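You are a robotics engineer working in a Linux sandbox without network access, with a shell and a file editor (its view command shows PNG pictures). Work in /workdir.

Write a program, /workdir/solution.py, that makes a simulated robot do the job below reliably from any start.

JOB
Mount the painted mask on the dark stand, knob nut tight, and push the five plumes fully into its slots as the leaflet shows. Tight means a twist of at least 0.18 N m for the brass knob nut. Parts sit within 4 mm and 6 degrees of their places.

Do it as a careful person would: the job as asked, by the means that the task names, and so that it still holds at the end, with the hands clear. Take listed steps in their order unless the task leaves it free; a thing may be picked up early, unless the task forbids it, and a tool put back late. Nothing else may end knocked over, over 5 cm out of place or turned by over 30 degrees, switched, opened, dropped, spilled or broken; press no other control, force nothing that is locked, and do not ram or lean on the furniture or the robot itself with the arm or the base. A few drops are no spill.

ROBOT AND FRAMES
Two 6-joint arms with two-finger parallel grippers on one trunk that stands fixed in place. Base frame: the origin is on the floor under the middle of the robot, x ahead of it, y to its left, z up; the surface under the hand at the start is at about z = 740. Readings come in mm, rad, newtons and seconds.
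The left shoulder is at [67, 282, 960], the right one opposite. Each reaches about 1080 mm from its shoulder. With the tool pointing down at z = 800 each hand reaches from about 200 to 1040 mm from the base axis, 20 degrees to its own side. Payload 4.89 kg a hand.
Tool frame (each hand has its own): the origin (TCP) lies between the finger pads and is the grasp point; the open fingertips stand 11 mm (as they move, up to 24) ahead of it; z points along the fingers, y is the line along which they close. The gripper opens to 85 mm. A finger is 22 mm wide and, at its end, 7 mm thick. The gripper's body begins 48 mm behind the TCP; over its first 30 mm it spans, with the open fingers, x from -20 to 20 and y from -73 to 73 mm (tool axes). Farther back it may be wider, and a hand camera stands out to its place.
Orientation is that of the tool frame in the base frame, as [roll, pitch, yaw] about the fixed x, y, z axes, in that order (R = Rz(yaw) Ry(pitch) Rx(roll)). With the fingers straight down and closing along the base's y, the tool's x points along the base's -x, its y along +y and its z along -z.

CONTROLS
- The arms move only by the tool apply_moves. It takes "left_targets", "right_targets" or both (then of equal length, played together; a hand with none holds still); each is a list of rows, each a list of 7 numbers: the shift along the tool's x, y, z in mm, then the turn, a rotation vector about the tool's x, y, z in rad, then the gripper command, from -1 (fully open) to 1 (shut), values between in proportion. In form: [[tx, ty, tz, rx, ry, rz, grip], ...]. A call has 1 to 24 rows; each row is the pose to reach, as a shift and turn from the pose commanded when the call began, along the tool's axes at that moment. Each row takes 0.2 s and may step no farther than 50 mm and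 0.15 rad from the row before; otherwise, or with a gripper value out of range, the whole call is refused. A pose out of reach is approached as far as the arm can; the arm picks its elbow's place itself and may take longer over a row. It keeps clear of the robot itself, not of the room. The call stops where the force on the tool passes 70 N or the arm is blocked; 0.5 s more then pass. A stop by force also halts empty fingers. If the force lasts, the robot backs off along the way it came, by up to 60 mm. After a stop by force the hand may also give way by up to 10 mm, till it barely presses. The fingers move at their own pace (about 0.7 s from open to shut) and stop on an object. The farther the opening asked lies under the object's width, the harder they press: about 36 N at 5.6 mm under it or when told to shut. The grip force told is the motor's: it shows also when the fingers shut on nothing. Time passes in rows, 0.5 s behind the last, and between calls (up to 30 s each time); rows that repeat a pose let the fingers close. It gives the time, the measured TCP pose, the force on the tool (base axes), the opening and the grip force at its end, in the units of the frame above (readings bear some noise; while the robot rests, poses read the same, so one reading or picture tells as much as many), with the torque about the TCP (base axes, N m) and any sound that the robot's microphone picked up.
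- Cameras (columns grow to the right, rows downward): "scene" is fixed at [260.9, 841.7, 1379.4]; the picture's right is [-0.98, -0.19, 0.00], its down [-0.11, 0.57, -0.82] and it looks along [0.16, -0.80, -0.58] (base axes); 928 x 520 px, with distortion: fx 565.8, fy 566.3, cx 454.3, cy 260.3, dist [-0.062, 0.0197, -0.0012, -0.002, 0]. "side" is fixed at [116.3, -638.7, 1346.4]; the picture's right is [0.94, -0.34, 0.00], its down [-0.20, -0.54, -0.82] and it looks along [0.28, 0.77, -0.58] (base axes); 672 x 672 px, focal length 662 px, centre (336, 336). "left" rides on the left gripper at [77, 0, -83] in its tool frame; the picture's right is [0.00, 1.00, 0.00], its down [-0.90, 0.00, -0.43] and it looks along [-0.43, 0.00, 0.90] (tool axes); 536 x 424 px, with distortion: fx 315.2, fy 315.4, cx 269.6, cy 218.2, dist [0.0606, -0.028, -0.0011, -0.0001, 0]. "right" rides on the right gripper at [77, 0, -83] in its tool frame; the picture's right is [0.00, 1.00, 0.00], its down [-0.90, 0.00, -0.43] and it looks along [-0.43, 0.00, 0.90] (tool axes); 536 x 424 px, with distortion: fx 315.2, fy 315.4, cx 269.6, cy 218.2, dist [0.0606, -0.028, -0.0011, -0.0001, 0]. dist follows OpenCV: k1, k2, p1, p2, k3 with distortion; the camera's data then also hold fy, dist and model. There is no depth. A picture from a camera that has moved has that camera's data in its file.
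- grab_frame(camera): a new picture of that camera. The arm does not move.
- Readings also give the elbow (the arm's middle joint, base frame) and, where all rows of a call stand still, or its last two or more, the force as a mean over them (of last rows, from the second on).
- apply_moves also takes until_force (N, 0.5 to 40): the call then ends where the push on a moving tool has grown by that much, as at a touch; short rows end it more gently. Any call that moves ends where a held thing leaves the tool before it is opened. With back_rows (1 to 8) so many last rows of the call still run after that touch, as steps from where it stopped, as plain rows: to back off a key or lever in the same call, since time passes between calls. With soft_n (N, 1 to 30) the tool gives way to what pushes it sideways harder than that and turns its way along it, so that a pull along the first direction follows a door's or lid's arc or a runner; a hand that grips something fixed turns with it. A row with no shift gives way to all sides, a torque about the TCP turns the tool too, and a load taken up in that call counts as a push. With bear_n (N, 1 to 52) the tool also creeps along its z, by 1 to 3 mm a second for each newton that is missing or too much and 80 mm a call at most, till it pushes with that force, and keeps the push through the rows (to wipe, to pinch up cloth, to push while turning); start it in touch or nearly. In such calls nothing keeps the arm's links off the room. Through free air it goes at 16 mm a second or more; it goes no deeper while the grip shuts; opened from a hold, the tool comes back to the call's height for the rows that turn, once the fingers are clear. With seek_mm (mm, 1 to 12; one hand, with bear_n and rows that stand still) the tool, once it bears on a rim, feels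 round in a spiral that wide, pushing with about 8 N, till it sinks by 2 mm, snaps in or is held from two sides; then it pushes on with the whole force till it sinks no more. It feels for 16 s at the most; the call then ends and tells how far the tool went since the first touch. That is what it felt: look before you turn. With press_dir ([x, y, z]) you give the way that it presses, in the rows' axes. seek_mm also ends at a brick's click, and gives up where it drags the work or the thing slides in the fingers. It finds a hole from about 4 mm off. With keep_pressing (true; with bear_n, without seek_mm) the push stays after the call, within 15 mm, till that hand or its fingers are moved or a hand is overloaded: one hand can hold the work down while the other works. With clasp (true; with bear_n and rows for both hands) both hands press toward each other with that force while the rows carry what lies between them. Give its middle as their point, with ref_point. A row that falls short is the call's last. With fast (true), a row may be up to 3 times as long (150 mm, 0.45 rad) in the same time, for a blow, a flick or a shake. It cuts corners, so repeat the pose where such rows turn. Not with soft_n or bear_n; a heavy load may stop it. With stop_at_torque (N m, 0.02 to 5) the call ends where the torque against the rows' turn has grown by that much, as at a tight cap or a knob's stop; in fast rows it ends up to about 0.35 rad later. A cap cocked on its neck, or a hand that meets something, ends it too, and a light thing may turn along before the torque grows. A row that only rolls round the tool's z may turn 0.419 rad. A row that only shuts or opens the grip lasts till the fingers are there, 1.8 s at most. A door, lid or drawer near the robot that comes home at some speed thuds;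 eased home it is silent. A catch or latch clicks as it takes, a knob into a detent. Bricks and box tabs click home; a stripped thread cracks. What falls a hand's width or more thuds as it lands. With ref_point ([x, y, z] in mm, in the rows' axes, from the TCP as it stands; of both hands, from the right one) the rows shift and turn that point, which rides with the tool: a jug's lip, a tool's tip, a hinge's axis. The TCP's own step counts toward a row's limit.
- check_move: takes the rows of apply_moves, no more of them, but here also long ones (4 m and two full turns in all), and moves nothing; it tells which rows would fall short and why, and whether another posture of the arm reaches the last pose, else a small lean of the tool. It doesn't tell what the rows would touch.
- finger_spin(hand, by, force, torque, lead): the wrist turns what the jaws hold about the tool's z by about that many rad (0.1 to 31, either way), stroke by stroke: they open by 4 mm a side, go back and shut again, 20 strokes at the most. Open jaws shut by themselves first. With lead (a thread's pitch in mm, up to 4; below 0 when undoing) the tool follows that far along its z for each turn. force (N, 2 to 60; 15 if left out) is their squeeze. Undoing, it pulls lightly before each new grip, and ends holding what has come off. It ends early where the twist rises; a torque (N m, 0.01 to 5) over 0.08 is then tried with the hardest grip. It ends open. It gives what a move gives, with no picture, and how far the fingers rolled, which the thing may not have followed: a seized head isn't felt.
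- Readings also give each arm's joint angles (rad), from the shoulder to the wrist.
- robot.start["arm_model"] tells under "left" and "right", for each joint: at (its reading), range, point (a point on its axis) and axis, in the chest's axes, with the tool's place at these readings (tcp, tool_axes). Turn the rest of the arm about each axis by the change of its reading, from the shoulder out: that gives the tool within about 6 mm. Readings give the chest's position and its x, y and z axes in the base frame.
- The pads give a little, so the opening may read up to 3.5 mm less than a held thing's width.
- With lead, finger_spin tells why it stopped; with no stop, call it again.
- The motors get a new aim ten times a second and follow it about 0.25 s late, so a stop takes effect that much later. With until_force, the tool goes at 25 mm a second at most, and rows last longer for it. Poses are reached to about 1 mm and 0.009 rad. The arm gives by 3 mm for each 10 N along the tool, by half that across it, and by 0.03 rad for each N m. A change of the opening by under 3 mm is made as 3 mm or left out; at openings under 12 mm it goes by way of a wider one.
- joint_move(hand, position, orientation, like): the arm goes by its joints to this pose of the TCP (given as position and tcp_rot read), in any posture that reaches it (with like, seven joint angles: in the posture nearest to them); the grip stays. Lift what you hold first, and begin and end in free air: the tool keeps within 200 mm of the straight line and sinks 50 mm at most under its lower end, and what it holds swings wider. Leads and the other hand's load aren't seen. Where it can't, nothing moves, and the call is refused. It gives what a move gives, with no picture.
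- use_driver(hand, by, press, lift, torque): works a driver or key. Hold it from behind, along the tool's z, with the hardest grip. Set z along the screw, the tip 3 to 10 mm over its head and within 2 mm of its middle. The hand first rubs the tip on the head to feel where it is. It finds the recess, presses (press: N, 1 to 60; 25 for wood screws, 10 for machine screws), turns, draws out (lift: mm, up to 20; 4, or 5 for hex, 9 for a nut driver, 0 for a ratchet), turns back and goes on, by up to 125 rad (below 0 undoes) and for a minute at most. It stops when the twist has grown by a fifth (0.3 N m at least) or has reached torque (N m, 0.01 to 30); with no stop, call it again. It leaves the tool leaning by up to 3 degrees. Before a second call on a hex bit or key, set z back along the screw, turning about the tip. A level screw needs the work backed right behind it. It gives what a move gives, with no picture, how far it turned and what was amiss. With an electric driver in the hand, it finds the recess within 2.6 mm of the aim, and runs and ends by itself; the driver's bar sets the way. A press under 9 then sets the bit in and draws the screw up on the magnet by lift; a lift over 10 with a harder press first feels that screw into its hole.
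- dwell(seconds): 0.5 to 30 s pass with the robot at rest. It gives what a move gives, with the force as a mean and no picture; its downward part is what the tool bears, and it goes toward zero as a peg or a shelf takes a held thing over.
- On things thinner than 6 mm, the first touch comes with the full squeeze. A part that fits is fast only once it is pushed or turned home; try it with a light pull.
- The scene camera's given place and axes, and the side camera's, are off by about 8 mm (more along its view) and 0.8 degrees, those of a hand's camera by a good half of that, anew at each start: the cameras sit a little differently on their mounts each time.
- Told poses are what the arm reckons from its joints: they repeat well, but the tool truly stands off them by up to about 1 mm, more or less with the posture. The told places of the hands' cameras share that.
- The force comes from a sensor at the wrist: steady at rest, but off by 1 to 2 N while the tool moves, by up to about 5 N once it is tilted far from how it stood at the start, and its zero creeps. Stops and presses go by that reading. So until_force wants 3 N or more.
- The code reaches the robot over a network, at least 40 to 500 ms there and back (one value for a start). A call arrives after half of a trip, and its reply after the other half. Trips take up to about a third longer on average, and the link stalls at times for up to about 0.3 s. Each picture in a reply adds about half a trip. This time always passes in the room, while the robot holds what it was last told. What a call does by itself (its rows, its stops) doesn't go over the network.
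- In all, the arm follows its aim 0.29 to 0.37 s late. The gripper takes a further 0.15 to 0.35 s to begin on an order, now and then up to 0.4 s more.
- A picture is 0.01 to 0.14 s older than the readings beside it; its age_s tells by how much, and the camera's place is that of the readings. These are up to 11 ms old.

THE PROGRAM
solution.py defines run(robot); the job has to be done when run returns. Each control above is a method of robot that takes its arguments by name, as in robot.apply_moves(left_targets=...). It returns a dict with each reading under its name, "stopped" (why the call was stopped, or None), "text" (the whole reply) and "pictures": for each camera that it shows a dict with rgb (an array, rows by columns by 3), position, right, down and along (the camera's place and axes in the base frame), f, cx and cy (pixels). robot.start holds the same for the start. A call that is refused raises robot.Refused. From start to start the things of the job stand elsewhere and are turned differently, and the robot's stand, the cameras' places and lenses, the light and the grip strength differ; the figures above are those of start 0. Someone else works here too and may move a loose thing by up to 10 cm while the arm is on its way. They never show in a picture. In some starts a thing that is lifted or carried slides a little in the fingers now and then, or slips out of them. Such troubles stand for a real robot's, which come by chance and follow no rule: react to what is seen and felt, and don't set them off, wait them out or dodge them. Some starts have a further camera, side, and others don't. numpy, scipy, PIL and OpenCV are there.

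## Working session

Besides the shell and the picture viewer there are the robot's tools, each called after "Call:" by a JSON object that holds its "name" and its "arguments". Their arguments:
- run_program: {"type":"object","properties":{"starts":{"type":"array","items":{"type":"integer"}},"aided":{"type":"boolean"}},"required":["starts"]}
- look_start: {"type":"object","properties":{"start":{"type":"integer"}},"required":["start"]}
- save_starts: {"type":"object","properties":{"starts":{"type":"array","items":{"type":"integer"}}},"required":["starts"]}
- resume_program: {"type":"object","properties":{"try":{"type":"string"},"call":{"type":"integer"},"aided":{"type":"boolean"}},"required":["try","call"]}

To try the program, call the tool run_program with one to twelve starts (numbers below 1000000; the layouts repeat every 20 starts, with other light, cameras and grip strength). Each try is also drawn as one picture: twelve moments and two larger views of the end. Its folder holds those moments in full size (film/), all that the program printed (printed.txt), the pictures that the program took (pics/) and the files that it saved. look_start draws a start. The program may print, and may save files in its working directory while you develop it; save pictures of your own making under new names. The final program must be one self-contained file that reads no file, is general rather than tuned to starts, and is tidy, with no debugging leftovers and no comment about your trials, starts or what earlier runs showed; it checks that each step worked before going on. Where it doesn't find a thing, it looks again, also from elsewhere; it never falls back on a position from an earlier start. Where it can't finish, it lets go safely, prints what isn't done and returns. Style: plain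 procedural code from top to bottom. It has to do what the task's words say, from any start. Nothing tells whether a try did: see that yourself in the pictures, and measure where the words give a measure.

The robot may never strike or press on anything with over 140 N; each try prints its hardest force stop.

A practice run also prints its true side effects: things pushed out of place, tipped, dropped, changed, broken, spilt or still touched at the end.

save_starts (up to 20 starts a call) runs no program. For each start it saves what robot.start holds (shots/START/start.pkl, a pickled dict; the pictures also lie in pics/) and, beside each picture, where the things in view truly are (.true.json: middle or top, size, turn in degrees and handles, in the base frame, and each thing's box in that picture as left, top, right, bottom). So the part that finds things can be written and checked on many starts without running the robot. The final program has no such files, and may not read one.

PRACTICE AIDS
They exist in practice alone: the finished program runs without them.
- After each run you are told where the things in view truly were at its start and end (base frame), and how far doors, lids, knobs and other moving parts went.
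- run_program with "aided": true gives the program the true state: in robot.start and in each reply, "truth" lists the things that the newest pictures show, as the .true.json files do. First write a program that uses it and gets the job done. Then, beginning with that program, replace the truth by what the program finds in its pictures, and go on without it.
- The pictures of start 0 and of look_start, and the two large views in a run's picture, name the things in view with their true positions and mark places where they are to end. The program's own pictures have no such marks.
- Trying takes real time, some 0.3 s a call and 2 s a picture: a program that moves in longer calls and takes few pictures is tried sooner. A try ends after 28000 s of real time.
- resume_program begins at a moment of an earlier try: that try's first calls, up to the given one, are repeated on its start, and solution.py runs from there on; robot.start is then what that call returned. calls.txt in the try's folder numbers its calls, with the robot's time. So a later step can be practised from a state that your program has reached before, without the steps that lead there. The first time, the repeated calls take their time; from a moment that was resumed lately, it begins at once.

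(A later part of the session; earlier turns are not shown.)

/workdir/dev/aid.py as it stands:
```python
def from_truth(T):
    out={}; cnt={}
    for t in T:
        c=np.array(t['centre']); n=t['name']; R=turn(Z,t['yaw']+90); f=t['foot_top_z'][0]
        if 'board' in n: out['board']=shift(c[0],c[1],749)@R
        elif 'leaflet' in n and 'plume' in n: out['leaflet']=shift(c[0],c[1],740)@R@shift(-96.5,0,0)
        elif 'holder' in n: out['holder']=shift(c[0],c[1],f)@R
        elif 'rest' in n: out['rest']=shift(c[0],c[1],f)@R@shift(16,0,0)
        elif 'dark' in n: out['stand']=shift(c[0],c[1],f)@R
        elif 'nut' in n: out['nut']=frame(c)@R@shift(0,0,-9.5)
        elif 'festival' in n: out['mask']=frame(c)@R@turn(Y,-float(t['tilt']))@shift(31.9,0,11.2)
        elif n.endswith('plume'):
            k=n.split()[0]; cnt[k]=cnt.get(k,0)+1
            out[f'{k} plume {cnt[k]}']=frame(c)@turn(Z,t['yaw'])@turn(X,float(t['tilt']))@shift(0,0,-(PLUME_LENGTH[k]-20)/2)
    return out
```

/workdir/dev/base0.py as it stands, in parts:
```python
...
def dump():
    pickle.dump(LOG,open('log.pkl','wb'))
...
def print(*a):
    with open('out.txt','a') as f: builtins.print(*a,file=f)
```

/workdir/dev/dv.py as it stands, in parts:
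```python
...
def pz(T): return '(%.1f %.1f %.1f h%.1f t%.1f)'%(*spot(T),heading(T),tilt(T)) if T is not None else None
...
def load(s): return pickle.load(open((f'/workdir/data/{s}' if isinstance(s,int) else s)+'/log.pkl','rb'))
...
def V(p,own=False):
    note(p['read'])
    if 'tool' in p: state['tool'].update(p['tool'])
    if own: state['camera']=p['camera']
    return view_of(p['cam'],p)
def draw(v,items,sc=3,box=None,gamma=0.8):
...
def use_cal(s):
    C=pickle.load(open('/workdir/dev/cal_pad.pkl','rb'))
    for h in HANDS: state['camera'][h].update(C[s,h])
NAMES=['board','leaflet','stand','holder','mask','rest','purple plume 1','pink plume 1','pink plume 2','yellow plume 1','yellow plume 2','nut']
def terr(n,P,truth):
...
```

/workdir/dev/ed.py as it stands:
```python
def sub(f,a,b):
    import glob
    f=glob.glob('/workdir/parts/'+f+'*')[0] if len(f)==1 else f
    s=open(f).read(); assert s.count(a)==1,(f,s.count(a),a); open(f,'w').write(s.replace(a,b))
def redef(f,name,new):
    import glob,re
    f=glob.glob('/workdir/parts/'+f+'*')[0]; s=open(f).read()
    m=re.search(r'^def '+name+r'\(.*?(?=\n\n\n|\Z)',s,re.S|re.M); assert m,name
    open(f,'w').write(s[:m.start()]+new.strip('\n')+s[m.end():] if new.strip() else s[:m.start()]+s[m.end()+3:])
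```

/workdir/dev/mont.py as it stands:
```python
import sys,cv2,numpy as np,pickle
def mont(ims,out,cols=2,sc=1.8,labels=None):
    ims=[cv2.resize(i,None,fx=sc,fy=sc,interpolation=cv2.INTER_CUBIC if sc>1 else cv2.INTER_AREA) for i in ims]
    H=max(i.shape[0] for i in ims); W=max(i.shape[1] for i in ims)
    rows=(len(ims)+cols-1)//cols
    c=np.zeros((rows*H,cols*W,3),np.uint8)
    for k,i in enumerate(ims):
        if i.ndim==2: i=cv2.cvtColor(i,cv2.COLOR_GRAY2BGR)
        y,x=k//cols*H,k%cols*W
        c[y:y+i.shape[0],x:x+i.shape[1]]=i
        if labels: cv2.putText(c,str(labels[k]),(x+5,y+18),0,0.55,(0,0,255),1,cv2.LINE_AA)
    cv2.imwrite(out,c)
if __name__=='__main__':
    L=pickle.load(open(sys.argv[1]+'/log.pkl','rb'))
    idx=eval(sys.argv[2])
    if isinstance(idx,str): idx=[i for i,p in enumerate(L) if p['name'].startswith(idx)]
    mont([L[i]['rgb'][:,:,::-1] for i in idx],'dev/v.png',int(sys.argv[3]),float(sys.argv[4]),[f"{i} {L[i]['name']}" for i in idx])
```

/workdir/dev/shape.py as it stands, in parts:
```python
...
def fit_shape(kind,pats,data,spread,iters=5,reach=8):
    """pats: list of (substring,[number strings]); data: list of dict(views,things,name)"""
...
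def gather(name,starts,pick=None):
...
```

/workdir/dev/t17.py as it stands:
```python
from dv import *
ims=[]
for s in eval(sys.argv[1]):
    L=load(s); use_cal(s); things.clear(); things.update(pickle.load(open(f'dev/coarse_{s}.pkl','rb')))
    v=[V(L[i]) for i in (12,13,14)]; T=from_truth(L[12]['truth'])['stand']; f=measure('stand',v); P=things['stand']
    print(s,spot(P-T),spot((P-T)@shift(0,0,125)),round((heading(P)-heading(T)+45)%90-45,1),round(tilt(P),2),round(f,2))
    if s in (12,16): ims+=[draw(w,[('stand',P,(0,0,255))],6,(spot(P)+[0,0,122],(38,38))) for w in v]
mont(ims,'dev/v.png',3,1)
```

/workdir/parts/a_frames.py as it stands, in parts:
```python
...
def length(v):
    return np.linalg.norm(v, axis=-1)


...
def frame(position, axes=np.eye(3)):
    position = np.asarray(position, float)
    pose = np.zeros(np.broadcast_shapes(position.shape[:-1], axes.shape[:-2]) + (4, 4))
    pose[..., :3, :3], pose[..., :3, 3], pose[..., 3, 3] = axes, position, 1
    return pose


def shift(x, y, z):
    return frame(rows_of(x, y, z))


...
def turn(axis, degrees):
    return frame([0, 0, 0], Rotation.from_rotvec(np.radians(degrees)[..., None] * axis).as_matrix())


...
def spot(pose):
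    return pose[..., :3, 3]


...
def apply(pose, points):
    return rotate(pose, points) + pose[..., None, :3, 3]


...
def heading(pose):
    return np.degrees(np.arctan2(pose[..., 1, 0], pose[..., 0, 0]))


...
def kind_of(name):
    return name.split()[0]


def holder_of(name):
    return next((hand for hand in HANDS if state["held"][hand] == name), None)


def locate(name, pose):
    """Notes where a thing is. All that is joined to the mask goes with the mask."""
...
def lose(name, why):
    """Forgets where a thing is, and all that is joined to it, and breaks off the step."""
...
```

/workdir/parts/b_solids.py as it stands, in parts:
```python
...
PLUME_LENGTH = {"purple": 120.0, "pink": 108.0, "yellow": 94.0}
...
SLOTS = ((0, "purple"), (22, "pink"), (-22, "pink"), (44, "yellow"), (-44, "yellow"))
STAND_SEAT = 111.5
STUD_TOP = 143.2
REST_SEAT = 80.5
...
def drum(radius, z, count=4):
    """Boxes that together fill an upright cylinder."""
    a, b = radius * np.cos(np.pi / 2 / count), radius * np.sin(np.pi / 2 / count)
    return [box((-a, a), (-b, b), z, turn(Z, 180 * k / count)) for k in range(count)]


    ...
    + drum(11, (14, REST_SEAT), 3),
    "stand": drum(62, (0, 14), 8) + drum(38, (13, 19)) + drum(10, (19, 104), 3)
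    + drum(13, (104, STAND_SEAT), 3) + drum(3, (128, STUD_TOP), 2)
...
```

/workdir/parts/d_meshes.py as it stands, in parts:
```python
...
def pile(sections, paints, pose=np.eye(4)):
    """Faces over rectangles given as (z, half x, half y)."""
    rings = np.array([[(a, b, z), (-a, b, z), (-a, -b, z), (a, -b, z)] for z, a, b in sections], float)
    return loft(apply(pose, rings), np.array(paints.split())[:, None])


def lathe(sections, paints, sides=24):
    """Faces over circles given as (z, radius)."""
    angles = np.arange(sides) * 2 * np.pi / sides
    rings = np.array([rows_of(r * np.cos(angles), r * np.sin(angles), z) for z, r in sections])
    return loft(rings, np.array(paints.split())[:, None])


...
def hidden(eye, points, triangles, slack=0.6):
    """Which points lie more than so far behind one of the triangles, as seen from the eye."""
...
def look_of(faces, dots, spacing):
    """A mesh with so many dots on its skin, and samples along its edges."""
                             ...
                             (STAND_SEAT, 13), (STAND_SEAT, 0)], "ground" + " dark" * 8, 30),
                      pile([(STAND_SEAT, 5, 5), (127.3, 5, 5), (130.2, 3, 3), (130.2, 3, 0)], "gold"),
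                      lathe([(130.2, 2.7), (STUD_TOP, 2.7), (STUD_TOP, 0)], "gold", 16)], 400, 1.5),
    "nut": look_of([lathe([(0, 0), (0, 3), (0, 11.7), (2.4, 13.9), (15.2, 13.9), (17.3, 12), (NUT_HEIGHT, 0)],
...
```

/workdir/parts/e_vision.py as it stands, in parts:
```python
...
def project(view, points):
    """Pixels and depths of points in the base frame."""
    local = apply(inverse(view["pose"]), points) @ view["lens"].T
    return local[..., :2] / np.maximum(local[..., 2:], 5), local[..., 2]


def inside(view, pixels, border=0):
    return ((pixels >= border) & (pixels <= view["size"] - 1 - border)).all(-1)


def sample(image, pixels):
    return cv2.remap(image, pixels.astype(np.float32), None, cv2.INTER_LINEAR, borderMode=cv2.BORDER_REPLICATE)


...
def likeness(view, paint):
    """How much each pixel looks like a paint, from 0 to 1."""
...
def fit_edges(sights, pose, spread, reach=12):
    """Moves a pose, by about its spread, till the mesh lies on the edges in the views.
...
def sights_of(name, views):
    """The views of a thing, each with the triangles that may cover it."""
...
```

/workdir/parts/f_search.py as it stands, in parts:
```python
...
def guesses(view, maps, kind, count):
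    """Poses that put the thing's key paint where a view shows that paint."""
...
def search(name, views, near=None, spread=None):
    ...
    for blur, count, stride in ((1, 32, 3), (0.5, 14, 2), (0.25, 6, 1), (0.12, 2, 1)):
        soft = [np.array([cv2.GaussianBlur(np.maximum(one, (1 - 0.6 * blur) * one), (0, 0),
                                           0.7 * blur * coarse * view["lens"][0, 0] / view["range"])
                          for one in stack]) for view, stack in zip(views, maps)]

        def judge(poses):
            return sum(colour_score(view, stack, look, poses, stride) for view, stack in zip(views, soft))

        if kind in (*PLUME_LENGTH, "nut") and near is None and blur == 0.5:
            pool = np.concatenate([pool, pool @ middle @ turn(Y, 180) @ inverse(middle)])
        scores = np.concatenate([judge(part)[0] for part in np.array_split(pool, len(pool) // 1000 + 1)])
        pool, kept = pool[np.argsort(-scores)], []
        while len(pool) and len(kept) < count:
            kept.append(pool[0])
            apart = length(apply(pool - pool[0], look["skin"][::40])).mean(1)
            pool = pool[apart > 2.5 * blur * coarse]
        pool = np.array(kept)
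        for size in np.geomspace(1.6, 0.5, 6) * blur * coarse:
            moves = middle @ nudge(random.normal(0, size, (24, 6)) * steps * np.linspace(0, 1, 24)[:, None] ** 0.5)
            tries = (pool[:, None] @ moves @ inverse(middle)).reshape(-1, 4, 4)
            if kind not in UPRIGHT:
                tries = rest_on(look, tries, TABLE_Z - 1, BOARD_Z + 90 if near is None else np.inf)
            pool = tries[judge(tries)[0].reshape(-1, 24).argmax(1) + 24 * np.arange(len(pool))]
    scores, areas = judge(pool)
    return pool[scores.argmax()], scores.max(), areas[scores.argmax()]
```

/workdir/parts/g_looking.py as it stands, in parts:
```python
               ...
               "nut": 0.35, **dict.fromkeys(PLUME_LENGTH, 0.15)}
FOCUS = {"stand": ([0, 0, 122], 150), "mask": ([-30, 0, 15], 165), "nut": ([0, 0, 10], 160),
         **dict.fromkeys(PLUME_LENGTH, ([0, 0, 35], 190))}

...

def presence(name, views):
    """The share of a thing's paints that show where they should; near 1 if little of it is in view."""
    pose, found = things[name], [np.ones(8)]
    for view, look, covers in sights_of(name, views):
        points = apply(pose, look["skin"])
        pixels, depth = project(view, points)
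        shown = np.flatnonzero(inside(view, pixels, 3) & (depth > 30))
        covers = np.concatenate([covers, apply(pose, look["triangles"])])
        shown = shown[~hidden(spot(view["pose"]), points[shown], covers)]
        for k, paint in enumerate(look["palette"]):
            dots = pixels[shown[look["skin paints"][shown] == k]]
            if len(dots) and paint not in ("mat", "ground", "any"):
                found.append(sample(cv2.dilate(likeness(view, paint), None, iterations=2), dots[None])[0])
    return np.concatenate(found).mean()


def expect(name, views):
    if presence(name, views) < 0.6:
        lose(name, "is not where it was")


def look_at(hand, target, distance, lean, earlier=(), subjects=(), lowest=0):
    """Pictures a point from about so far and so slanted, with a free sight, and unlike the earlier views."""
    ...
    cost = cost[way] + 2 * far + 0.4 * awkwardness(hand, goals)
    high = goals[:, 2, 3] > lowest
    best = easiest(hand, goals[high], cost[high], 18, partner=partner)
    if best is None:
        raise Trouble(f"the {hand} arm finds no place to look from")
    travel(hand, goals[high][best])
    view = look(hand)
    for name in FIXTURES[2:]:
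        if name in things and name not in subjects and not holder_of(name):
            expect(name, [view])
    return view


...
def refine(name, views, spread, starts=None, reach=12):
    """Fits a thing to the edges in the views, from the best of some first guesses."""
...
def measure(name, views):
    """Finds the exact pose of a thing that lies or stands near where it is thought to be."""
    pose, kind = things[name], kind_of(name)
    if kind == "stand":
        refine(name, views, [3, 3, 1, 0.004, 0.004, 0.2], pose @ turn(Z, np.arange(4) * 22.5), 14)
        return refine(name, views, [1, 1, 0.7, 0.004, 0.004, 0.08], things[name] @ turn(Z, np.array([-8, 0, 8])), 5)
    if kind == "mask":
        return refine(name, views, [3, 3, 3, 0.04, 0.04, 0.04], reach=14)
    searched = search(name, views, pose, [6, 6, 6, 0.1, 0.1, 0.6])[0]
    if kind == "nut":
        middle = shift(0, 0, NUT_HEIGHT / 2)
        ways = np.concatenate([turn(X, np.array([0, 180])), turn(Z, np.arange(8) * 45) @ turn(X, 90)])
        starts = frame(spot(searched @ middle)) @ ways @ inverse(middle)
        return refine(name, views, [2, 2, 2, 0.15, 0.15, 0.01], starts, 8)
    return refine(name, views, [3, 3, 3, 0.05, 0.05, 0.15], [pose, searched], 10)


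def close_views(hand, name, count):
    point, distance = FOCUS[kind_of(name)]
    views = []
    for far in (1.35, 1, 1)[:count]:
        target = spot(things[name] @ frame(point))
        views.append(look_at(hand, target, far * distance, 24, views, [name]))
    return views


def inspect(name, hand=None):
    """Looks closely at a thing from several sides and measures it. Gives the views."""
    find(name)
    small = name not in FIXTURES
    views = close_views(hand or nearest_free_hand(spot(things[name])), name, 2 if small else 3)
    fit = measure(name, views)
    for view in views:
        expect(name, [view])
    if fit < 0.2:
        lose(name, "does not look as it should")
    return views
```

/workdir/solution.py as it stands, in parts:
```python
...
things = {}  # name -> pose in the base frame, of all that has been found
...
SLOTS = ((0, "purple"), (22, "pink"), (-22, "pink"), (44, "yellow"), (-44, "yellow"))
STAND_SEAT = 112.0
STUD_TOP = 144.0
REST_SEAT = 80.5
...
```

View /workdir/dev/v.png

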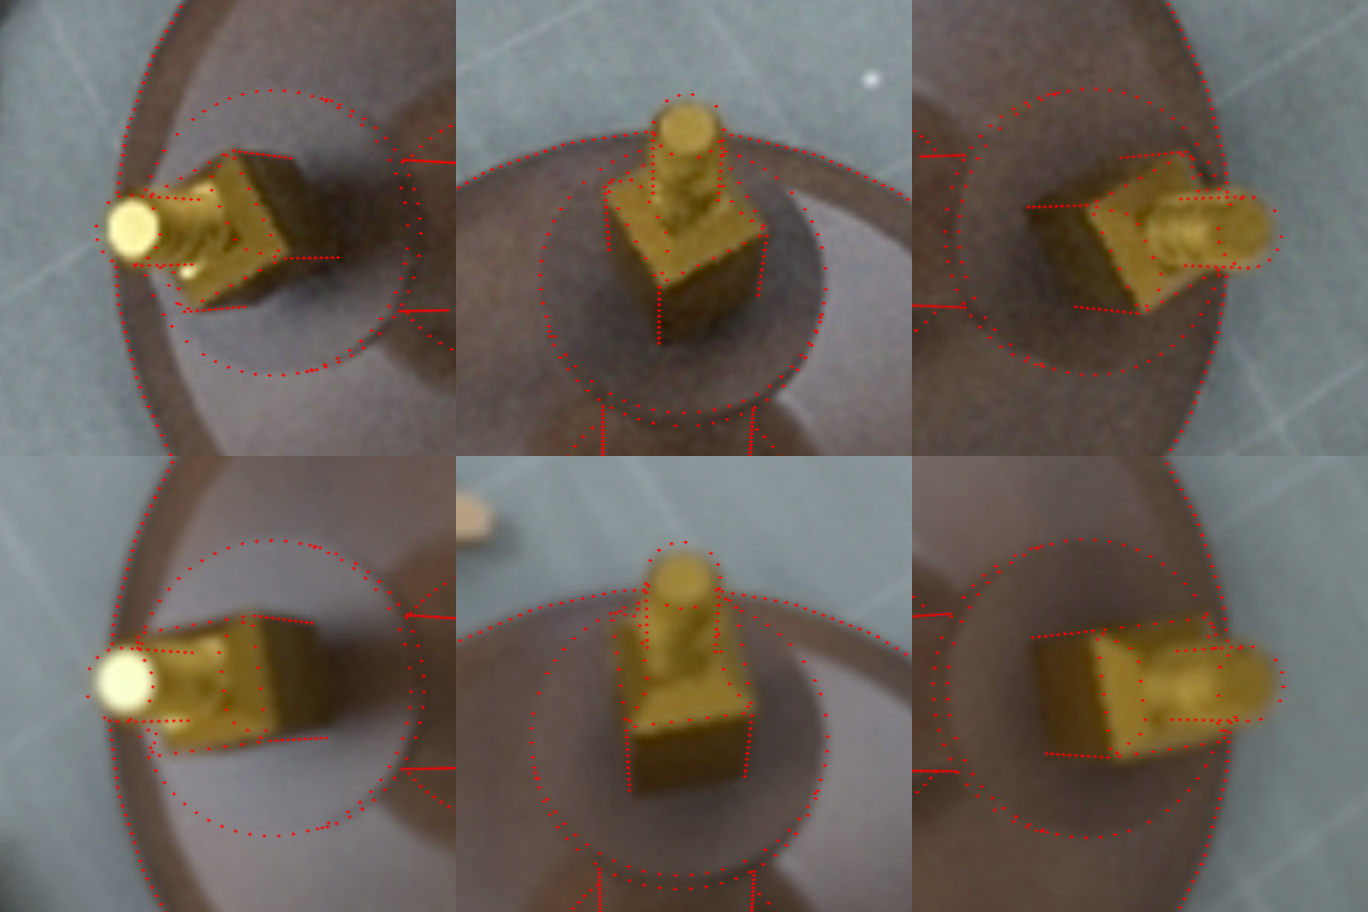

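```bash
cd /workdir && cat dev/shape.py; cat > dev/t18.py <<'E'
from dv import *
L=load('runs/010_start39'); use_cal(39); things.update(from_truth(L[6]['truth'])); ims=[]
print([(i,p['name']) for i,p in enumerate(L)][5:12])
for i in (6,7):
    v=V(L[i]); P=things['stand']; P,f=fit_edges(sights_of('stand',[v]),P,[2,2,.01,.001,.001,.02],6); print(pz(P),pz(things['stand']),f)
    ims+=[draw(v,[('stand',P,(0,0,255))],6,(spot(P)+[0,0,120],(45,60))),draw(v,[('stand',P,(0,0,255))],2,(spot(P)+[0,0,50],(135,180)))]
mont(ims,'dev/v.png',4,.8)
E
export OMP_NUM_THREADS=1 OPENBLAS_NUM_THREADS=1; python3 dev/t18.py
```

```text
from dv import *
import re
SRC=''.join(open(f'parts/{f}.py').read() for f in ('a_frames','b_solids','d_meshes'))
def fit_shape(kind,pats,data,spread,iters=5,reach=8):
    """pats: list of (substring,[number strings]); data: list of dict(views,things,name)"""
    P=[(p,n) for p,ns in pats for n in ns.split()]
    for p,n in P: assert SRC.count(p)==1,(p,SRC.count(p))
    x=np.array([float(n) for p,n in P]); x0=x.copy()
    def build(x):
        s=SRC
        for p,ns in pats:
            q=p
            for n in ns.split(): q=re.sub(r'(?<![\d.\w\[])'+re.escape(n)+r'(?![\d.])|(?<=\[)(?<!_x\[)'+re.escape(n)+r'(?![\d.])','_x[%d]'%P.index((p,n)),q)
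            s=s.replace(p,q)
        s=s.replace('LOOK = {','_lo=look_of\nlook_of=lambda *a:a\nLOOK = {').replace('BALLS = ','#'); g={'_x':x}; exec(s,g); g['WAYS']=g['WAYS'][:1]
        f,d,sp=g['LOOK'][kind]; return g['_lo'](f,5,sp)
    for it in range(iters):
        lk=build(x); D=[]
        for k in range(len(x)):
            for h in (0.02,-0.02,0.007,-0.007,0.003):
                l2=build(x+h*np.eye(len(x))[k])
                if l2['edges'].shape==lk['edges'].shape and abs(l2['edges']-lk['edges']).max()<0.2: D.append((l2['edges']-lk['edges'])/h); break
            else: D.append(0*lk['edges'])
        D=np.array(D); H=np.eye(len(x))/1.5**2; g=-(x-x0)/1.5**2; fits=[]
        for d in data:
            things.clear(); things.update(d['things']); S=[(v,lk,c) for v,_,c in sights_of(d['name'],d['views'])]
            T,f=fit_edges(S,things[d['name']],spread,reach if it==0 else 4); d['things'][d['name']]=T; fits.append(f); A=[];R=[];W=[]
            for v,_,c in S:
                r,f,sl,ch=residuals(v,lk,T,c,2.0 if it<2 else 1.2); A.append(np.c_[sl,np.einsum('ni,kni->nk',sl[:,:3],D[:,ch])]);R.append(r);W.append(f**2/(1+r**2/2))
            A,R,W=map(np.concatenate,(A,R,W)); N=A.T*W@A; b=A.T@(W*R); N[:6,:6]+=np.diag(np.array(spread,float)**-2); K=N[6:,:6]@np.linalg.inv(N[:6,:6])
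            H+=N[6:,6:]-K@N[:6,6:]; g+=b[6:]-K@b[:6]
        x=x+np.linalg.solve(H,g); print(it,np.mean(fits),flush=True)
    sd=np.sqrt(np.diag(np.linalg.inv(H)))
    for p,ns in pats: print(p[:50],' '.join('%s>%.2f(%.1f)'%(n,x[P.index((p,n))],sd[P.index((p,n))]) for n in ns.split()))
    return build(x)
def gather(name,starts,pick=None):
    out=[]
    for s in starts:
        L=load(s if s<20 else 'runs/010_start39'); use_cal(s); ps=[p for i,p in enumerate(L) if (pick(s,i,p) if pick else p['name']==name)]
        T={}
        for p in ps[::-1]: T.update({k:v for k,v in from_truth(p['truth']).items() if 'plume' not in k})
        out.append(dict(views=[V(p) for p in ps],things=T,name=name,true=dict(T)))
    return out
[(5, 'cal'), (6, 'stand'), (7, 'stand'), (8, 'stand'), (9, 'holder'), (10, 'mask'), (11, 'mask')]
(749.7 112.7 749.0 h-0.9 t0.1) (748.0 111.0 749.0 h-1.0 t0.0) 0.3799967313397686
(749.3 113.6 749.0 h-0.5 t0.1) (748.0 111.0 749.0 h-1.0 t0.0) 0.3050496425776619
```

View /workdir/dev/v.png

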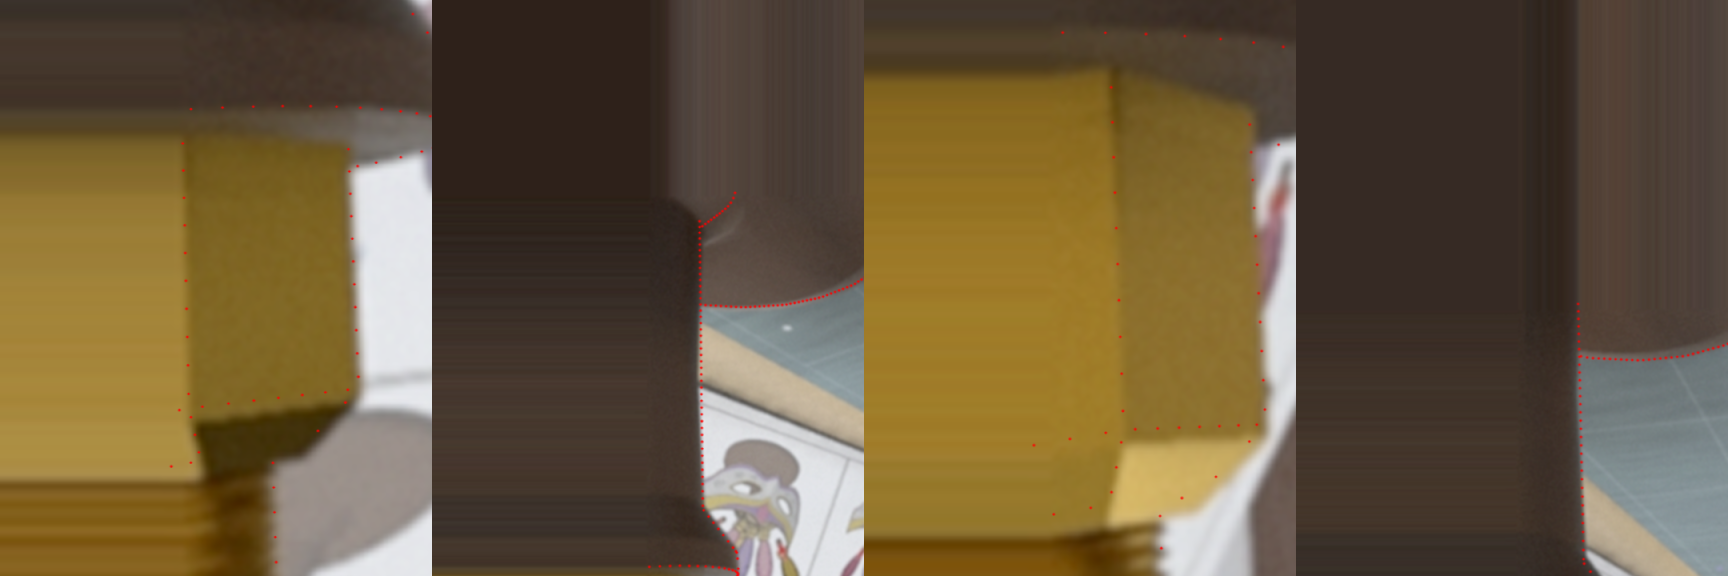

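```bash
cd /workdir && python3 - <<'E'
exec(open('dev/ed.py').read())
sub('d','pile([(STAND_SEAT, 5, 5), (127.3, 5, 5), (130.2, 3, 3), (130.2, 3, 0)], "gold"),','pile([(STAND_SEAT, 5, 0), (STAND_SEAT, 5, 5), (128, 5, 5), (131, 3, 3), (131, 3, 0)], "gold"),')
sub('d','lathe([(130.2, 2.7), (STUD_TOP, 2.7), (STUD_TOP, 0)], "gold", 16)','lathe([(131, 2.9), (143, 2.9), (STUD_TOP, 2.2), (STUD_TOP, 0)], "gold", 16)')
sub('b','STAND_SEAT = 111.5','STAND_SEAT = 112.0'); sub('b','STUD_TOP = 143.2','STUD_TOP = 144.0')
E
cat > dev/t19.py <<'E'
from shape import *
data=gather('stand',range(0,19,2))
lk=fit_shape('stand',[('(0, 61.8), (10, 61.8), (14, 55), (18, 17), (30, 9.5), (98, 7.7), (107.3, 13)','61.8 10 14 55 9.5 7.7 107.3'),('STAND_SEAT = 112.0','112.0'),('STUD_TOP = 144.0','144.0'),('(STAND_SEAT, 13), (STAND_SEAT, 0)','13'),('(STAND_SEAT, 5, 0), (STAND_SEAT, 5, 5), (128, 5, 5), (131, 3, 3), (131, 3, 0)','5 128 3'),('(131, 2.9), (143, 2.9), (STUD_TOP, 2.2)','2.9 2.2')],data,[1,1,.05,.0005,.0005,.003],5,4)
print(np.array([spot(d['things']['stand']-d['true']['stand']) for d in data]).T)
E
export OMP_NUM_THREADS=1 OPENBLAS_NUM_THREADS=1; python3 dev/t19.py
```

```text
0 0.4111613283253968
1 0.47776565537802096
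2 0.4817687410253792
3 0.4840824703784657
4 0.48567409442565335
(0, 61.8), (10, 61.8), (14, 55), (18, 17), (30, 9. 61.8>61.95(0.0) 10>11.82(0.1) 14>14.00(1.5) 55>55.00(1.5) 9.5>10.69(0.1) 7.7>6.72(0.2) 107.3>111.34(0.3)
STAND_SEAT = 112.0 112.0>112.10(0.2)
STUD_TOP = 144.0 144.0>144.11(0.2)
(STAND_SEAT, 13), (STAND_SEAT, 0) 13>13.07(0.0)
(STAND_SEAT, 5, 0), (STAND_SEAT, 5, 5), (128, 5, 5 5>4.91(0.0) 128>127.95(0.1) 3>2.89(0.1)
(131, 2.9), (143, 2.9), (STUD_TOP, 2.2) 2.9>2.99(0.0) 2.2>2.07(0.1)
[[-0.19 -0.44 -0.54 -0.53  0.48 -0.83 -0.52 -1.   -0.3   0.02]
 [ 0.19  0.45  1.05 -1.04 -0.19  0.55 -0.02 -0.05 -0.06 -0.05]
 [ 0.1   0.25  0.03  0.02  0.07  0.24  0.15  0.08 -0.08 -0.07]]
```

```bash
cd /workdir && python3 - <<'E'
exec(open('dev/ed.py').read())
sub('d','(0, 61.8), (10, 61.8), (14, 55), (18, 17), (30, 9.5), (98, 7.7), (107.3, 13)','(0, 62), (11.9, 62), (15, 55), (18, 17), (30, 10), (98, 7.5), (108, 13)')
sub('d','(STAND_SEAT, 5, 0), (STAND_SEAT, 5, 5), (128, 5, 5), (131, 3, 3)','(STAND_SEAT, 4.9, 0), (STAND_SEAT, 4.9, 4.9), (128, 4.9, 4.9), (131, 3, 3)')
sub('d','(131, 2.9), (143, 2.9), (STUD_TOP, 2.2)','(131, 3), (143, 3), (STUD_TOP, 2.1)')
sub('b','drum(62, (0, 14), 8)','drum(62, (0, 15), 8)')
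E
export OMP_NUM_THREADS=1 OPENBLAS_NUM_THREADS=1; python3 dev/t17.py "range(19)"
```

```text
0 [-0.23  0.19 -0.05] [ 0.13  0.27 -0.05] -0.2 0.17 0.51
1 [-0.24 -0.43 -0.1 ] [ 0.08 -0.62 -0.1 ] 0.5 0.17 0.47
2 [-0.47  0.45  0.31] [-0.1   0.36  0.31] 1.0 0.17 0.5
3 [-1.1   0.09 -0.4 ] [-0.5  -0.17 -0.4 ] 2.9 0.3 0.49
4 [-0.57  1.07 -0.28] [-0.37  0.9  -0.28] -1.0 0.13 0.47
5 [-0.5  -0.   -0.05] [-0.17 -0.14 -0.05] -0.9 0.16 0.48
6 [-0.57 -1.04 -0.31] [-0.27 -0.89 -0.31] 0.5 0.15 0.5
7 [-0.51  0.98 -0.68] [ 0.    0.85 -0.68] -0.3 0.24 0.49
8 [ 0.46 -0.18 -0.17] [ 0.61 -0.19 -0.17] -1.2 0.07 0.49
9 [ 0.42  0.47 -0.52] [ 0.48  0.11 -0.52] 0.9 0.17 0.48
10 [-0.88  0.57  0.29] [-0.48  0.41  0.29] 0.5 0.2 0.5
11 [ 0.34 -0.68 -0.18] [ 0.52 -0.67 -0.18] -2.7 0.08 0.43
12 [-0.55 -0.02  0.07] [-0.24 -0.01  0.07] -3.3 0.14 0.48
13 [ 0.26  0.7  -0.04] [ 0.43  0.61 -0.04] -1.4 0.09 0.43
14 [-1.04 -0.04 -0.12] [-0.69 -0.25 -0.12] 1.0 0.19 0.46
15 [-0.2   1.22  0.16] [-0.04  0.55  0.15] 2.4 0.31 0.43
16 [-0.34 -0.03 -0.7 ] [-0.22 -0.26 -0.7 ] -4.2 0.12 0.45
17 [-0.65  0.27 -0.94] [-0.45  0.32 -0.94] -0.3 0.09 0.49
18 [-0.   -0.08 -0.49] [ 0.33  0.02 -0.49] 3.6 0.16 0.46
```

```bash
cd /workdir && cat > dev/t20.py <<'E'
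from dv import *
for s in eval(sys.argv[1]):
    L=load(s); use_cal(s); things.clear(); things.update(pickle.load(open(f'dev/coarse_{s}.pkl','rb')))
    v=[V(L[i]) for i in (12,13,14)]; T=from_truth(L[12]['truth'])['stand']; e=lambda P:round(float((heading(P)-heading(T)+45)%90-45),1)
    refine('stand',v,[3,3,1,.004,.004,.2],things['stand']@turn(Z,np.arange(4)*22.5),14); out=[e(things['stand'])]
    for k in range(3): refine('stand',v,[1,1,.7,.002,.002,.1],None,4); out.append(e(things['stand']))
    P=things['stand']; o2=[]
    for a in (-8,8):
        Q,f=fit_edges(sights_of('stand',v),P@turn(Z,a),[1,1,.7,.002,.002,.1],5); o2.append((e(Q),round(float(f),3)))
    print(s,out,o2)
E
export OMP_NUM_THREADS=1 OPENBLAS_NUM_THREADS=1; python3 dev/t20.py "range(19)"
```

```text
0 [-7.8, -5.5, -3.8, -2.6] [(-7.9, 0.502), (3.9, 0.508)]
1 [0.3, 0.5, 0.7, 0.7] [(-3.7, 0.459), (5.1, 0.461)]
2 [-5.0, -2.6, -1.4, -1.0] [(-4.7, 0.486), (3.5, 0.487)]
3 [-3.5, -2.4, -1.7, -1.3] [(-6.4, 0.485), (4.7, 0.486)]
4 [6.7, 5.0, 3.4, 2.2] [(-4.2, 0.466), (8.2, 0.464)]
5 [7.0, 4.5, 2.7, 1.5] [(-3.8, 0.475), (6.7, 0.469)]
6 [0.0, 0.5, 0.8, 1.0] [(-4.8, 0.503), (6.2, 0.5)]
7 [0.1, -0.3, -0.5, -0.6] [(-5.3, 0.479), (4.2, 0.482)]
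8 [-1.8, -1.2, -0.9, -0.6] [(-6.0, 0.487), (5.4, 0.488)]
9 [1.0, 0.9, 0.9, 0.9] [(-5.2, 0.476), (6.8, 0.476)]
10 [0.6, 0.5, 0.5, 0.4] [(-5.0, 0.495), (6.1, 0.496)]
11 [-4.7, -2.7, -1.5, -0.8] [(-5.3, 0.426), (3.7, 0.428)]
12 [4.2, 2.7, 1.5, 0.6] [(-5.8, 0.478), (6.5, 0.476)]
13 [5.7, 3.9, 2.5, 1.4] [(-4.3, 0.433), (7.2, 0.429)]
14 [1.6, 1.0, 0.7, 0.6] [(-3.9, 0.455), (4.5, 0.456)]
15 [3.1, 2.4, 2.0, 1.9] [(-2.2, 0.427), (7.2, 0.428)]
16 [0.2, -0.5, -0.9, -1.1] [(-5.1, 0.448), (3.8, 0.444)]
17 [-1.1, -0.3, 0.0, 0.2] [(-5.1, 0.484), (5.6, 0.485)]
18 [-3.1, -1.7, -0.6, 0.2] [(-5.0, 0.457), (5.7, 0.461)]
```

```bash
cd /workdir && python3 - <<'E'
exec(open('dev/ed.py').read())
sub('d','''                      pile([(STAND_SEAT, 4.9, 0), (STAND_SEAT, 4.9, 4.9), (128, 4.9, 4.9), (131, 3, 3), (131, 3, 0)], "gold"),
                      lathe(''','''                      PEG, lathe(''')
sub('d','''LOOK = {
''','''PEG = pile([(STAND_SEAT, 4.9, 0), (STAND_SEAT, 4.9, 4.9), (128, 4.9, 4.9), (131, 3, 3), (131, 3, 0)], "gold")
LOOK = {
    "peg": look_of([PEG], 1, 0.8),
''')
redef('g','refine','''
def refine(name, views, spread, starts=None, reach=12, part=None):
    """Fits a thing, or a part of it, to the edges in the views, from the best of some first guesses."""
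    sights = [(view, LOOK.get(part, look), covers) for view, look, covers in sights_of(name, views)]
    fits = [fit_edges(sights, start, spread, reach) for start in ([things[name]] if starts is None else starts)]
    pose, fit = max(fits, key=lambda one: one[1])
    locate(name, pose)
    return fit
''')
sub('g','''        refine(name, views, [3, 3, 1, 0.004, 0.004, 0.2], pose @ turn(Z, np.arange(4) * 22.5), 14)
        return refine(name, views, [1, 1, 0.7, 0.004, 0.004, 0.08], things[name] @ turn(Z, np.array([-8, 0, 8])), 5)
''','''        refine(name, views, [3, 3, 1, 0.003, 0.003, 0.001], reach=14)
        starts = things[name] @ turn(Z, np.arange(-2, 3) * 18)
        return refine(name, views, [0.3, 0.3, 0.3, 0.0002, 0.0002, 0.2], starts, 5, "peg")
''')
E
export OMP_NUM_THREADS=1 OPENBLAS_NUM_THREADS=1; python3 dev/t17.py "range(19)" | awk '{printf "%s:%s/%s  ", $1,$(NF-2),$NF}'
```

```text
0:-1.6/0.39  1:0.5/0.4  2:-0.4/0.45  3:-1.5/0.39  4:-1.8/0.37  5:-0.6/0.38  6:1.9/0.37  7:-0.2/0.42  8:-2.3/0.34  9:0.7/0.34  10:-1.5/0.38  11:-0.2/0.35  12:-3.7/0.38  13:-1.4/0.34  14:-0.1/0.43  15:1.5/0.34  16:-0.5/0.39  17:0.4/0.39  18:2.3/0.36  
```

```bash
cd /workdir && python3 - <<'E'
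exec(open('dev/ed.py').read())
sub('f','if kind in (*PLUME_LENGTH, "nut") and near is None and blur == 0.5:','if kind in PLUME_LENGTH and blur == 0.5:')
sub('f','BOARD_Z + 90 if near is None','BOARD_Z + 150 if near is None')
redef('g','presence','''
def presence(name, views, slack=1.5):
    """The share of a thing's paints that show within so many mm of their places; near 1 if few are in view."""
    pose, found = things[name], [np.ones(int(5 * slack))]
    for view, look, covers in sights_of(name, views):
        points = apply(pose, look["skin"])
        pixels, depth = project(view, points)
        shown = np.flatnonzero(inside(view, pixels, 3) & (depth > 30))
        covers = np.concatenate([covers, apply(pose, look["triangles"])])
        shown = shown[~hidden(spot(view["pose"]), points[shown], covers)]
        for k, paint in enumerate(look["palette"]):
            dots = shown[look["skin paints"][shown] == k]
            if len(dots) and paint not in ("mat", "ground", "any"):
                grow = 1 + int(slack * view["lens"][0, 0] / depth[dots].mean() / 1.5)
                found.append(sample(cv2.dilate(likeness(view, paint), None, iterations=grow), pixels[None, dots])[0])
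    return np.concatenate(found).mean()
''')
redef('g','expect','''
def expect(name, views, slack=1.5):
    """Makes sure that each view shows a thing where it is thought to be."""
    if min(presence(name, [view], slack) for view in views) < 0.6:
        lose(name, "is not where it was")
''')
sub('g','''not holder_of(name):
            expect(name, [view])''','''not holder_of(name):
            expect(name, [view], 5)''')
sub('g','''    for view in views:
        expect(name, [view])
    if fit''','''    expect(name, views)
    if fit''')
sub('g','''FOCUS = {"stand": ([0, 0, 122], 150), "mask": ([-30, 0, 15], 165), "nut": ([0, 0, 10], 160),
         **dict.fromkeys(PLUME_LENGTH, ([0, 0, 35], 190))}''','''FOCUS = {"stand": ([0, 0, 120], 105, 36), "mask": ([-30, 0, 15], 165, 27), "nut": ([0, 0, 10], 160, 27),
         **dict.fromkeys(PLUME_LENGTH, ([0, 0, 35], 180, 27))}''')
redef('g','close_views','''
def close_views(hand, name, count):
    point, distance, lean = FOCUS[kind_of(name)]
    target = spot(things[name] @ frame(point))
    views = [look_at(hand, target, 240, 20, [], [name])]
    while len(views) < count:
        expect(name, views, 12)
        views.append(look_at(hand, target, distance, lean, views, [name]))
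    return views
''')
E
cat > dev/t21.py <<'E'
from dv import *
ims=[];lab=[]
for s in eval(sys.argv[1]):
    L=load(s); use_cal(s); things.clear(); things.update(pickle.load(open(f'dev/coarse_{s}.pkl','rb'))); T=L[0]['things']; c=shift(0,0,40); line=[]; t0=time.time()
    for n in NAMES[6:11]:
        m=min((k for k in T if kind_of(n) in k),key=lambda k:length(spot(T[k]@c-things[n]@c))); ps=[p for p in L if p['name']==m]; v=[V(p) for p in ps]
        if not v: continue
        p0=presence(n,v[:1],12); f=measure(n,v); p=min(presence(n,[w]) for w in v); e=terr(n,things[n],ps[0]['truth'])
        line.append('%.1f/%.1f f%.2f p%.2f>%.2f'%(*e,f,p0,p))
        if f<.42 or p<.85 or e[0]>3.5: ims.append(draw(v[0],[(n,things[n],(0,0,255))],1.7,(spot(things[n]@c),(115,115)))); lab.append(f'{s} {n} {f:.2f}')
    vs=[V(p) for p in L[3::2]]
    print(s,' | '.join(line),[round(float(min(presence(n,[v],5) for v in vs)),2) for n in FIXTURES[2:]],'%.0fs'%(time.time()-t0),flush=True); pickle.dump(dict(things),open(f'dev/fine_{s}.pkl','wb'))
if ims: mont(ims[:8],sys.argv[2],4,1,lab)
E
export OMP_NUM_THREADS=1 OPENBLAS_NUM_THREADS=1; (python3 dev/t21.py "range(0,10)" dev/v.png > /tmp/a.txt 2>&1 &  python3 dev/t21.py "range(10,19)" dev/v1.png > /tmp/b.txt 2>&1; wait); cat /tmp/a.txt /tmp/b.txt
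```

```text
0 1.0/0.3 f0.48 p1.00>1.00 | 1.2/0.6 f0.56 p1.00>1.00 | 1.4/0.8 f0.49 p1.00>0.98 | 1.0/0.4 f0.58 p1.00>1.00 | 1.0/0.4 f0.52 p1.00>0.98 [0.96, 0.99, 0.89, 0.93] 3s
1 0.9/0.3 f0.53 p1.00>1.00 | 1.5/0.1 f0.55 p1.00>0.99 | 1.0/0.2 f0.57 p1.00>1.00 | 0.4/0.5 f0.55 p1.00>1.00 | 0.4/0.4 f0.59 p1.00>1.00 [0.95, 0.98, 0.86, 0.99] 4s
2 1.3/0.6 f0.56 p1.00>1.00 | 1.5/0.3 f0.54 p1.00>1.00 | 1.2/89.3 f0.50 p1.00>1.00 | 0.9/0.3 f0.51 p1.00>1.00 | 0.8/0.9 f0.59 p1.00>0.99 [0.96, 0.96, 0.87, 0.92] 4s
3 0.8/0.2 f0.51 p1.00>1.00 | 0.5/0.3 f0.56 p1.00>0.99 | 0.9/0.3 f0.58 p1.00>1.00 | 0.6/0.5 f0.58 p1.00>1.00 | 0.5/0.2 f0.55 p1.00>1.00 [0.98, 0.95, 0.87, 1.0] 4s
4 0.8/0.5 f0.52 p1.00>1.00 | 1.9/0.3 f0.53 p1.00>1.00 | 0.9/0.3 f0.52 p1.00>0.99 | 1.2/0.7 f0.48 p1.00>1.00 | 0.8/0.2 f0.47 p1.00>0.99 [0.96, 0.94, 0.86, 0.92] 4s
5 0.4/0.5 f0.43 p1.00>0.93 | 0.8/0.6 f0.54 p1.00>1.00 | 0.5/0.5 f0.53 p1.00>0.99 | 0.2/1.1 f0.55 p1.00>1.00 | 0.6/0.2 f0.54 p1.00>1.00 [0.93, 0.91, 0.86, 0.7] 3s
6 1.1/0.5 f0.50 p1.00>0.99 | 0.6/0.2 f0.54 p1.00>1.00 | 1.2/0.5 f0.57 p1.00>1.00 | 1.1/0.7 f0.56 p1.00>1.00 | 1.5/89.8 f0.53 p0.97>0.98 [0.93, 0.98, 0.86, 0.93] 4s
7 0.5/0.1 f0.53 p1.00>0.99 | 0.5/0.5 f0.56 p1.00>1.00 | 1.1/0.4 f0.55 p1.00>0.99 | 0.9/1.6 f0.56 p1.00>1.00 | 1.0/0.6 f0.58 p1.00>1.00 [0.92, 0.95, 0.83, 0.97] 4s
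8 0.5/6.0 f0.58 p1.00>1.00 | 0.6/1.0 f0.58 p1.00>1.00 | 1.6/0.5 f0.48 p1.00>0.97 | 0.8/0.4 f0.54 p1.00>1.00 | 1.3/1.1 f0.57 p1.00>0.99 [0.93, 0.96, 0.87, 0.96] 4s
9 1.1/0.1 f0.56 p1.00>1.00 | 0.6/0.3 f0.52 p1.00>0.99 | 1.2/0.1 f0.59 p1.00>1.00 | 1.1/0.3 f0.59 p1.00>0.96 | 3.9/2.8 f0.32 p1.00>0.68 [1.0, 0.96, 0.86, 0.98] 3s
10 1.2/0.6 f0.48 p1.00>1.00 | 1.0/0.2 f0.53 p1.00>1.00 | 1.3/0.2 f0.54 p1.00>1.00 | 0.6/0.4 f0.55 p1.00>1.00 | 1.0/1.4 f0.51 p1.00>1.00 [0.95, 0.96, 0.88, 0.92] 4s
11 1.4/0.7 f0.46 p1.00>0.99 | 1.5/0.1 f0.54 p1.00>1.00 | 0.7/0.3 f0.54 p1.00>1.00 | 0.9/0.2 f0.59 p1.00>1.00 | 0.2/0.8 f0.52 p1.00>1.00 [0.93, 0.99, 0.83, 0.98] 4s
12 0.4/0.5 f0.51 p1.00>1.00 | 0.9/0.1 f0.56 p1.00>1.00 | 0.6/0.4 f0.50 p1.00>1.00 | 0.7/0.7 f0.58 p1.00>1.00 | 1.1/0.6 f0.61 p1.00>1.00 [0.97, 1.0, 0.87, 0.96] 4s
13 0.6/0.2 f0.55 p1.00>1.00 | 0.7/0.5 f0.56 p1.00>1.00 | 0.5/0.5 f0.56 p1.00>1.00 | 0.9/0.5 f0.57 p1.00>1.00 | 1.2/0.7 f0.58 p1.00>1.00 [0.95, 0.97, 0.84, 0.98] 4s
14 1.4/0.4 f0.52 p1.00>1.00 | 0.6/0.4 f0.57 p1.00>1.00 | 0.6/0.4 f0.54 p1.00>1.00 | 0.9/1.0 f0.56 p1.00>1.00 | 1.5/0.9 f0.56 p1.00>1.00 [0.97, 0.98, 0.74, 0.96] 4s
15 0.4/0.7 f0.55 p1.00>1.00 | 0.5/0.2 f0.55 p1.00>1.00 | 0.7/0.3 f0.55 p1.00>1.00 | 0.9/0.7 f0.52 p1.00>1.00 | 0.7/4.6 f0.53 p1.00>1.00 [0.96, 0.98, 0.85, 0.84] 3s
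16 1.0/0.5 f0.52 p1.00>1.00 | 0.5/0.8 f0.56 p1.00>1.00 | 0.7/0.2 f0.49 p1.00>1.00 | 0.9/0.6 f0.57 p1.00>1.00 | 0.8/0.4 f0.59 p1.00>1.00 [0.99, 0.98, 0.83, 0.96] 4s
17 0.9/89.7 f0.50 p1.00>0.99 | 0.4/0.3 f0.54 p1.00>0.98 | 0.3/0.3 f0.56 p1.00>1.00 | 0.8/0.6 f0.51 p1.00>1.00 | 0.4/2.1 f0.50 p1.00>1.00 [0.98, 1.0, 0.86, 0.96] 4s
18 0.9/0.6 f0.55 p1.00>1.00 | 0.7/0.3 f0.58 p1.00>0.99 | 0.9/0.3 f0.57 p1.00>1.00 | 0.3/0.8 f0.55 p1.00>1.00 | 1.3/0.5 f0.61 p1.00>1.00 [0.99, 1.0, 0.87, 0.99] 4s
```

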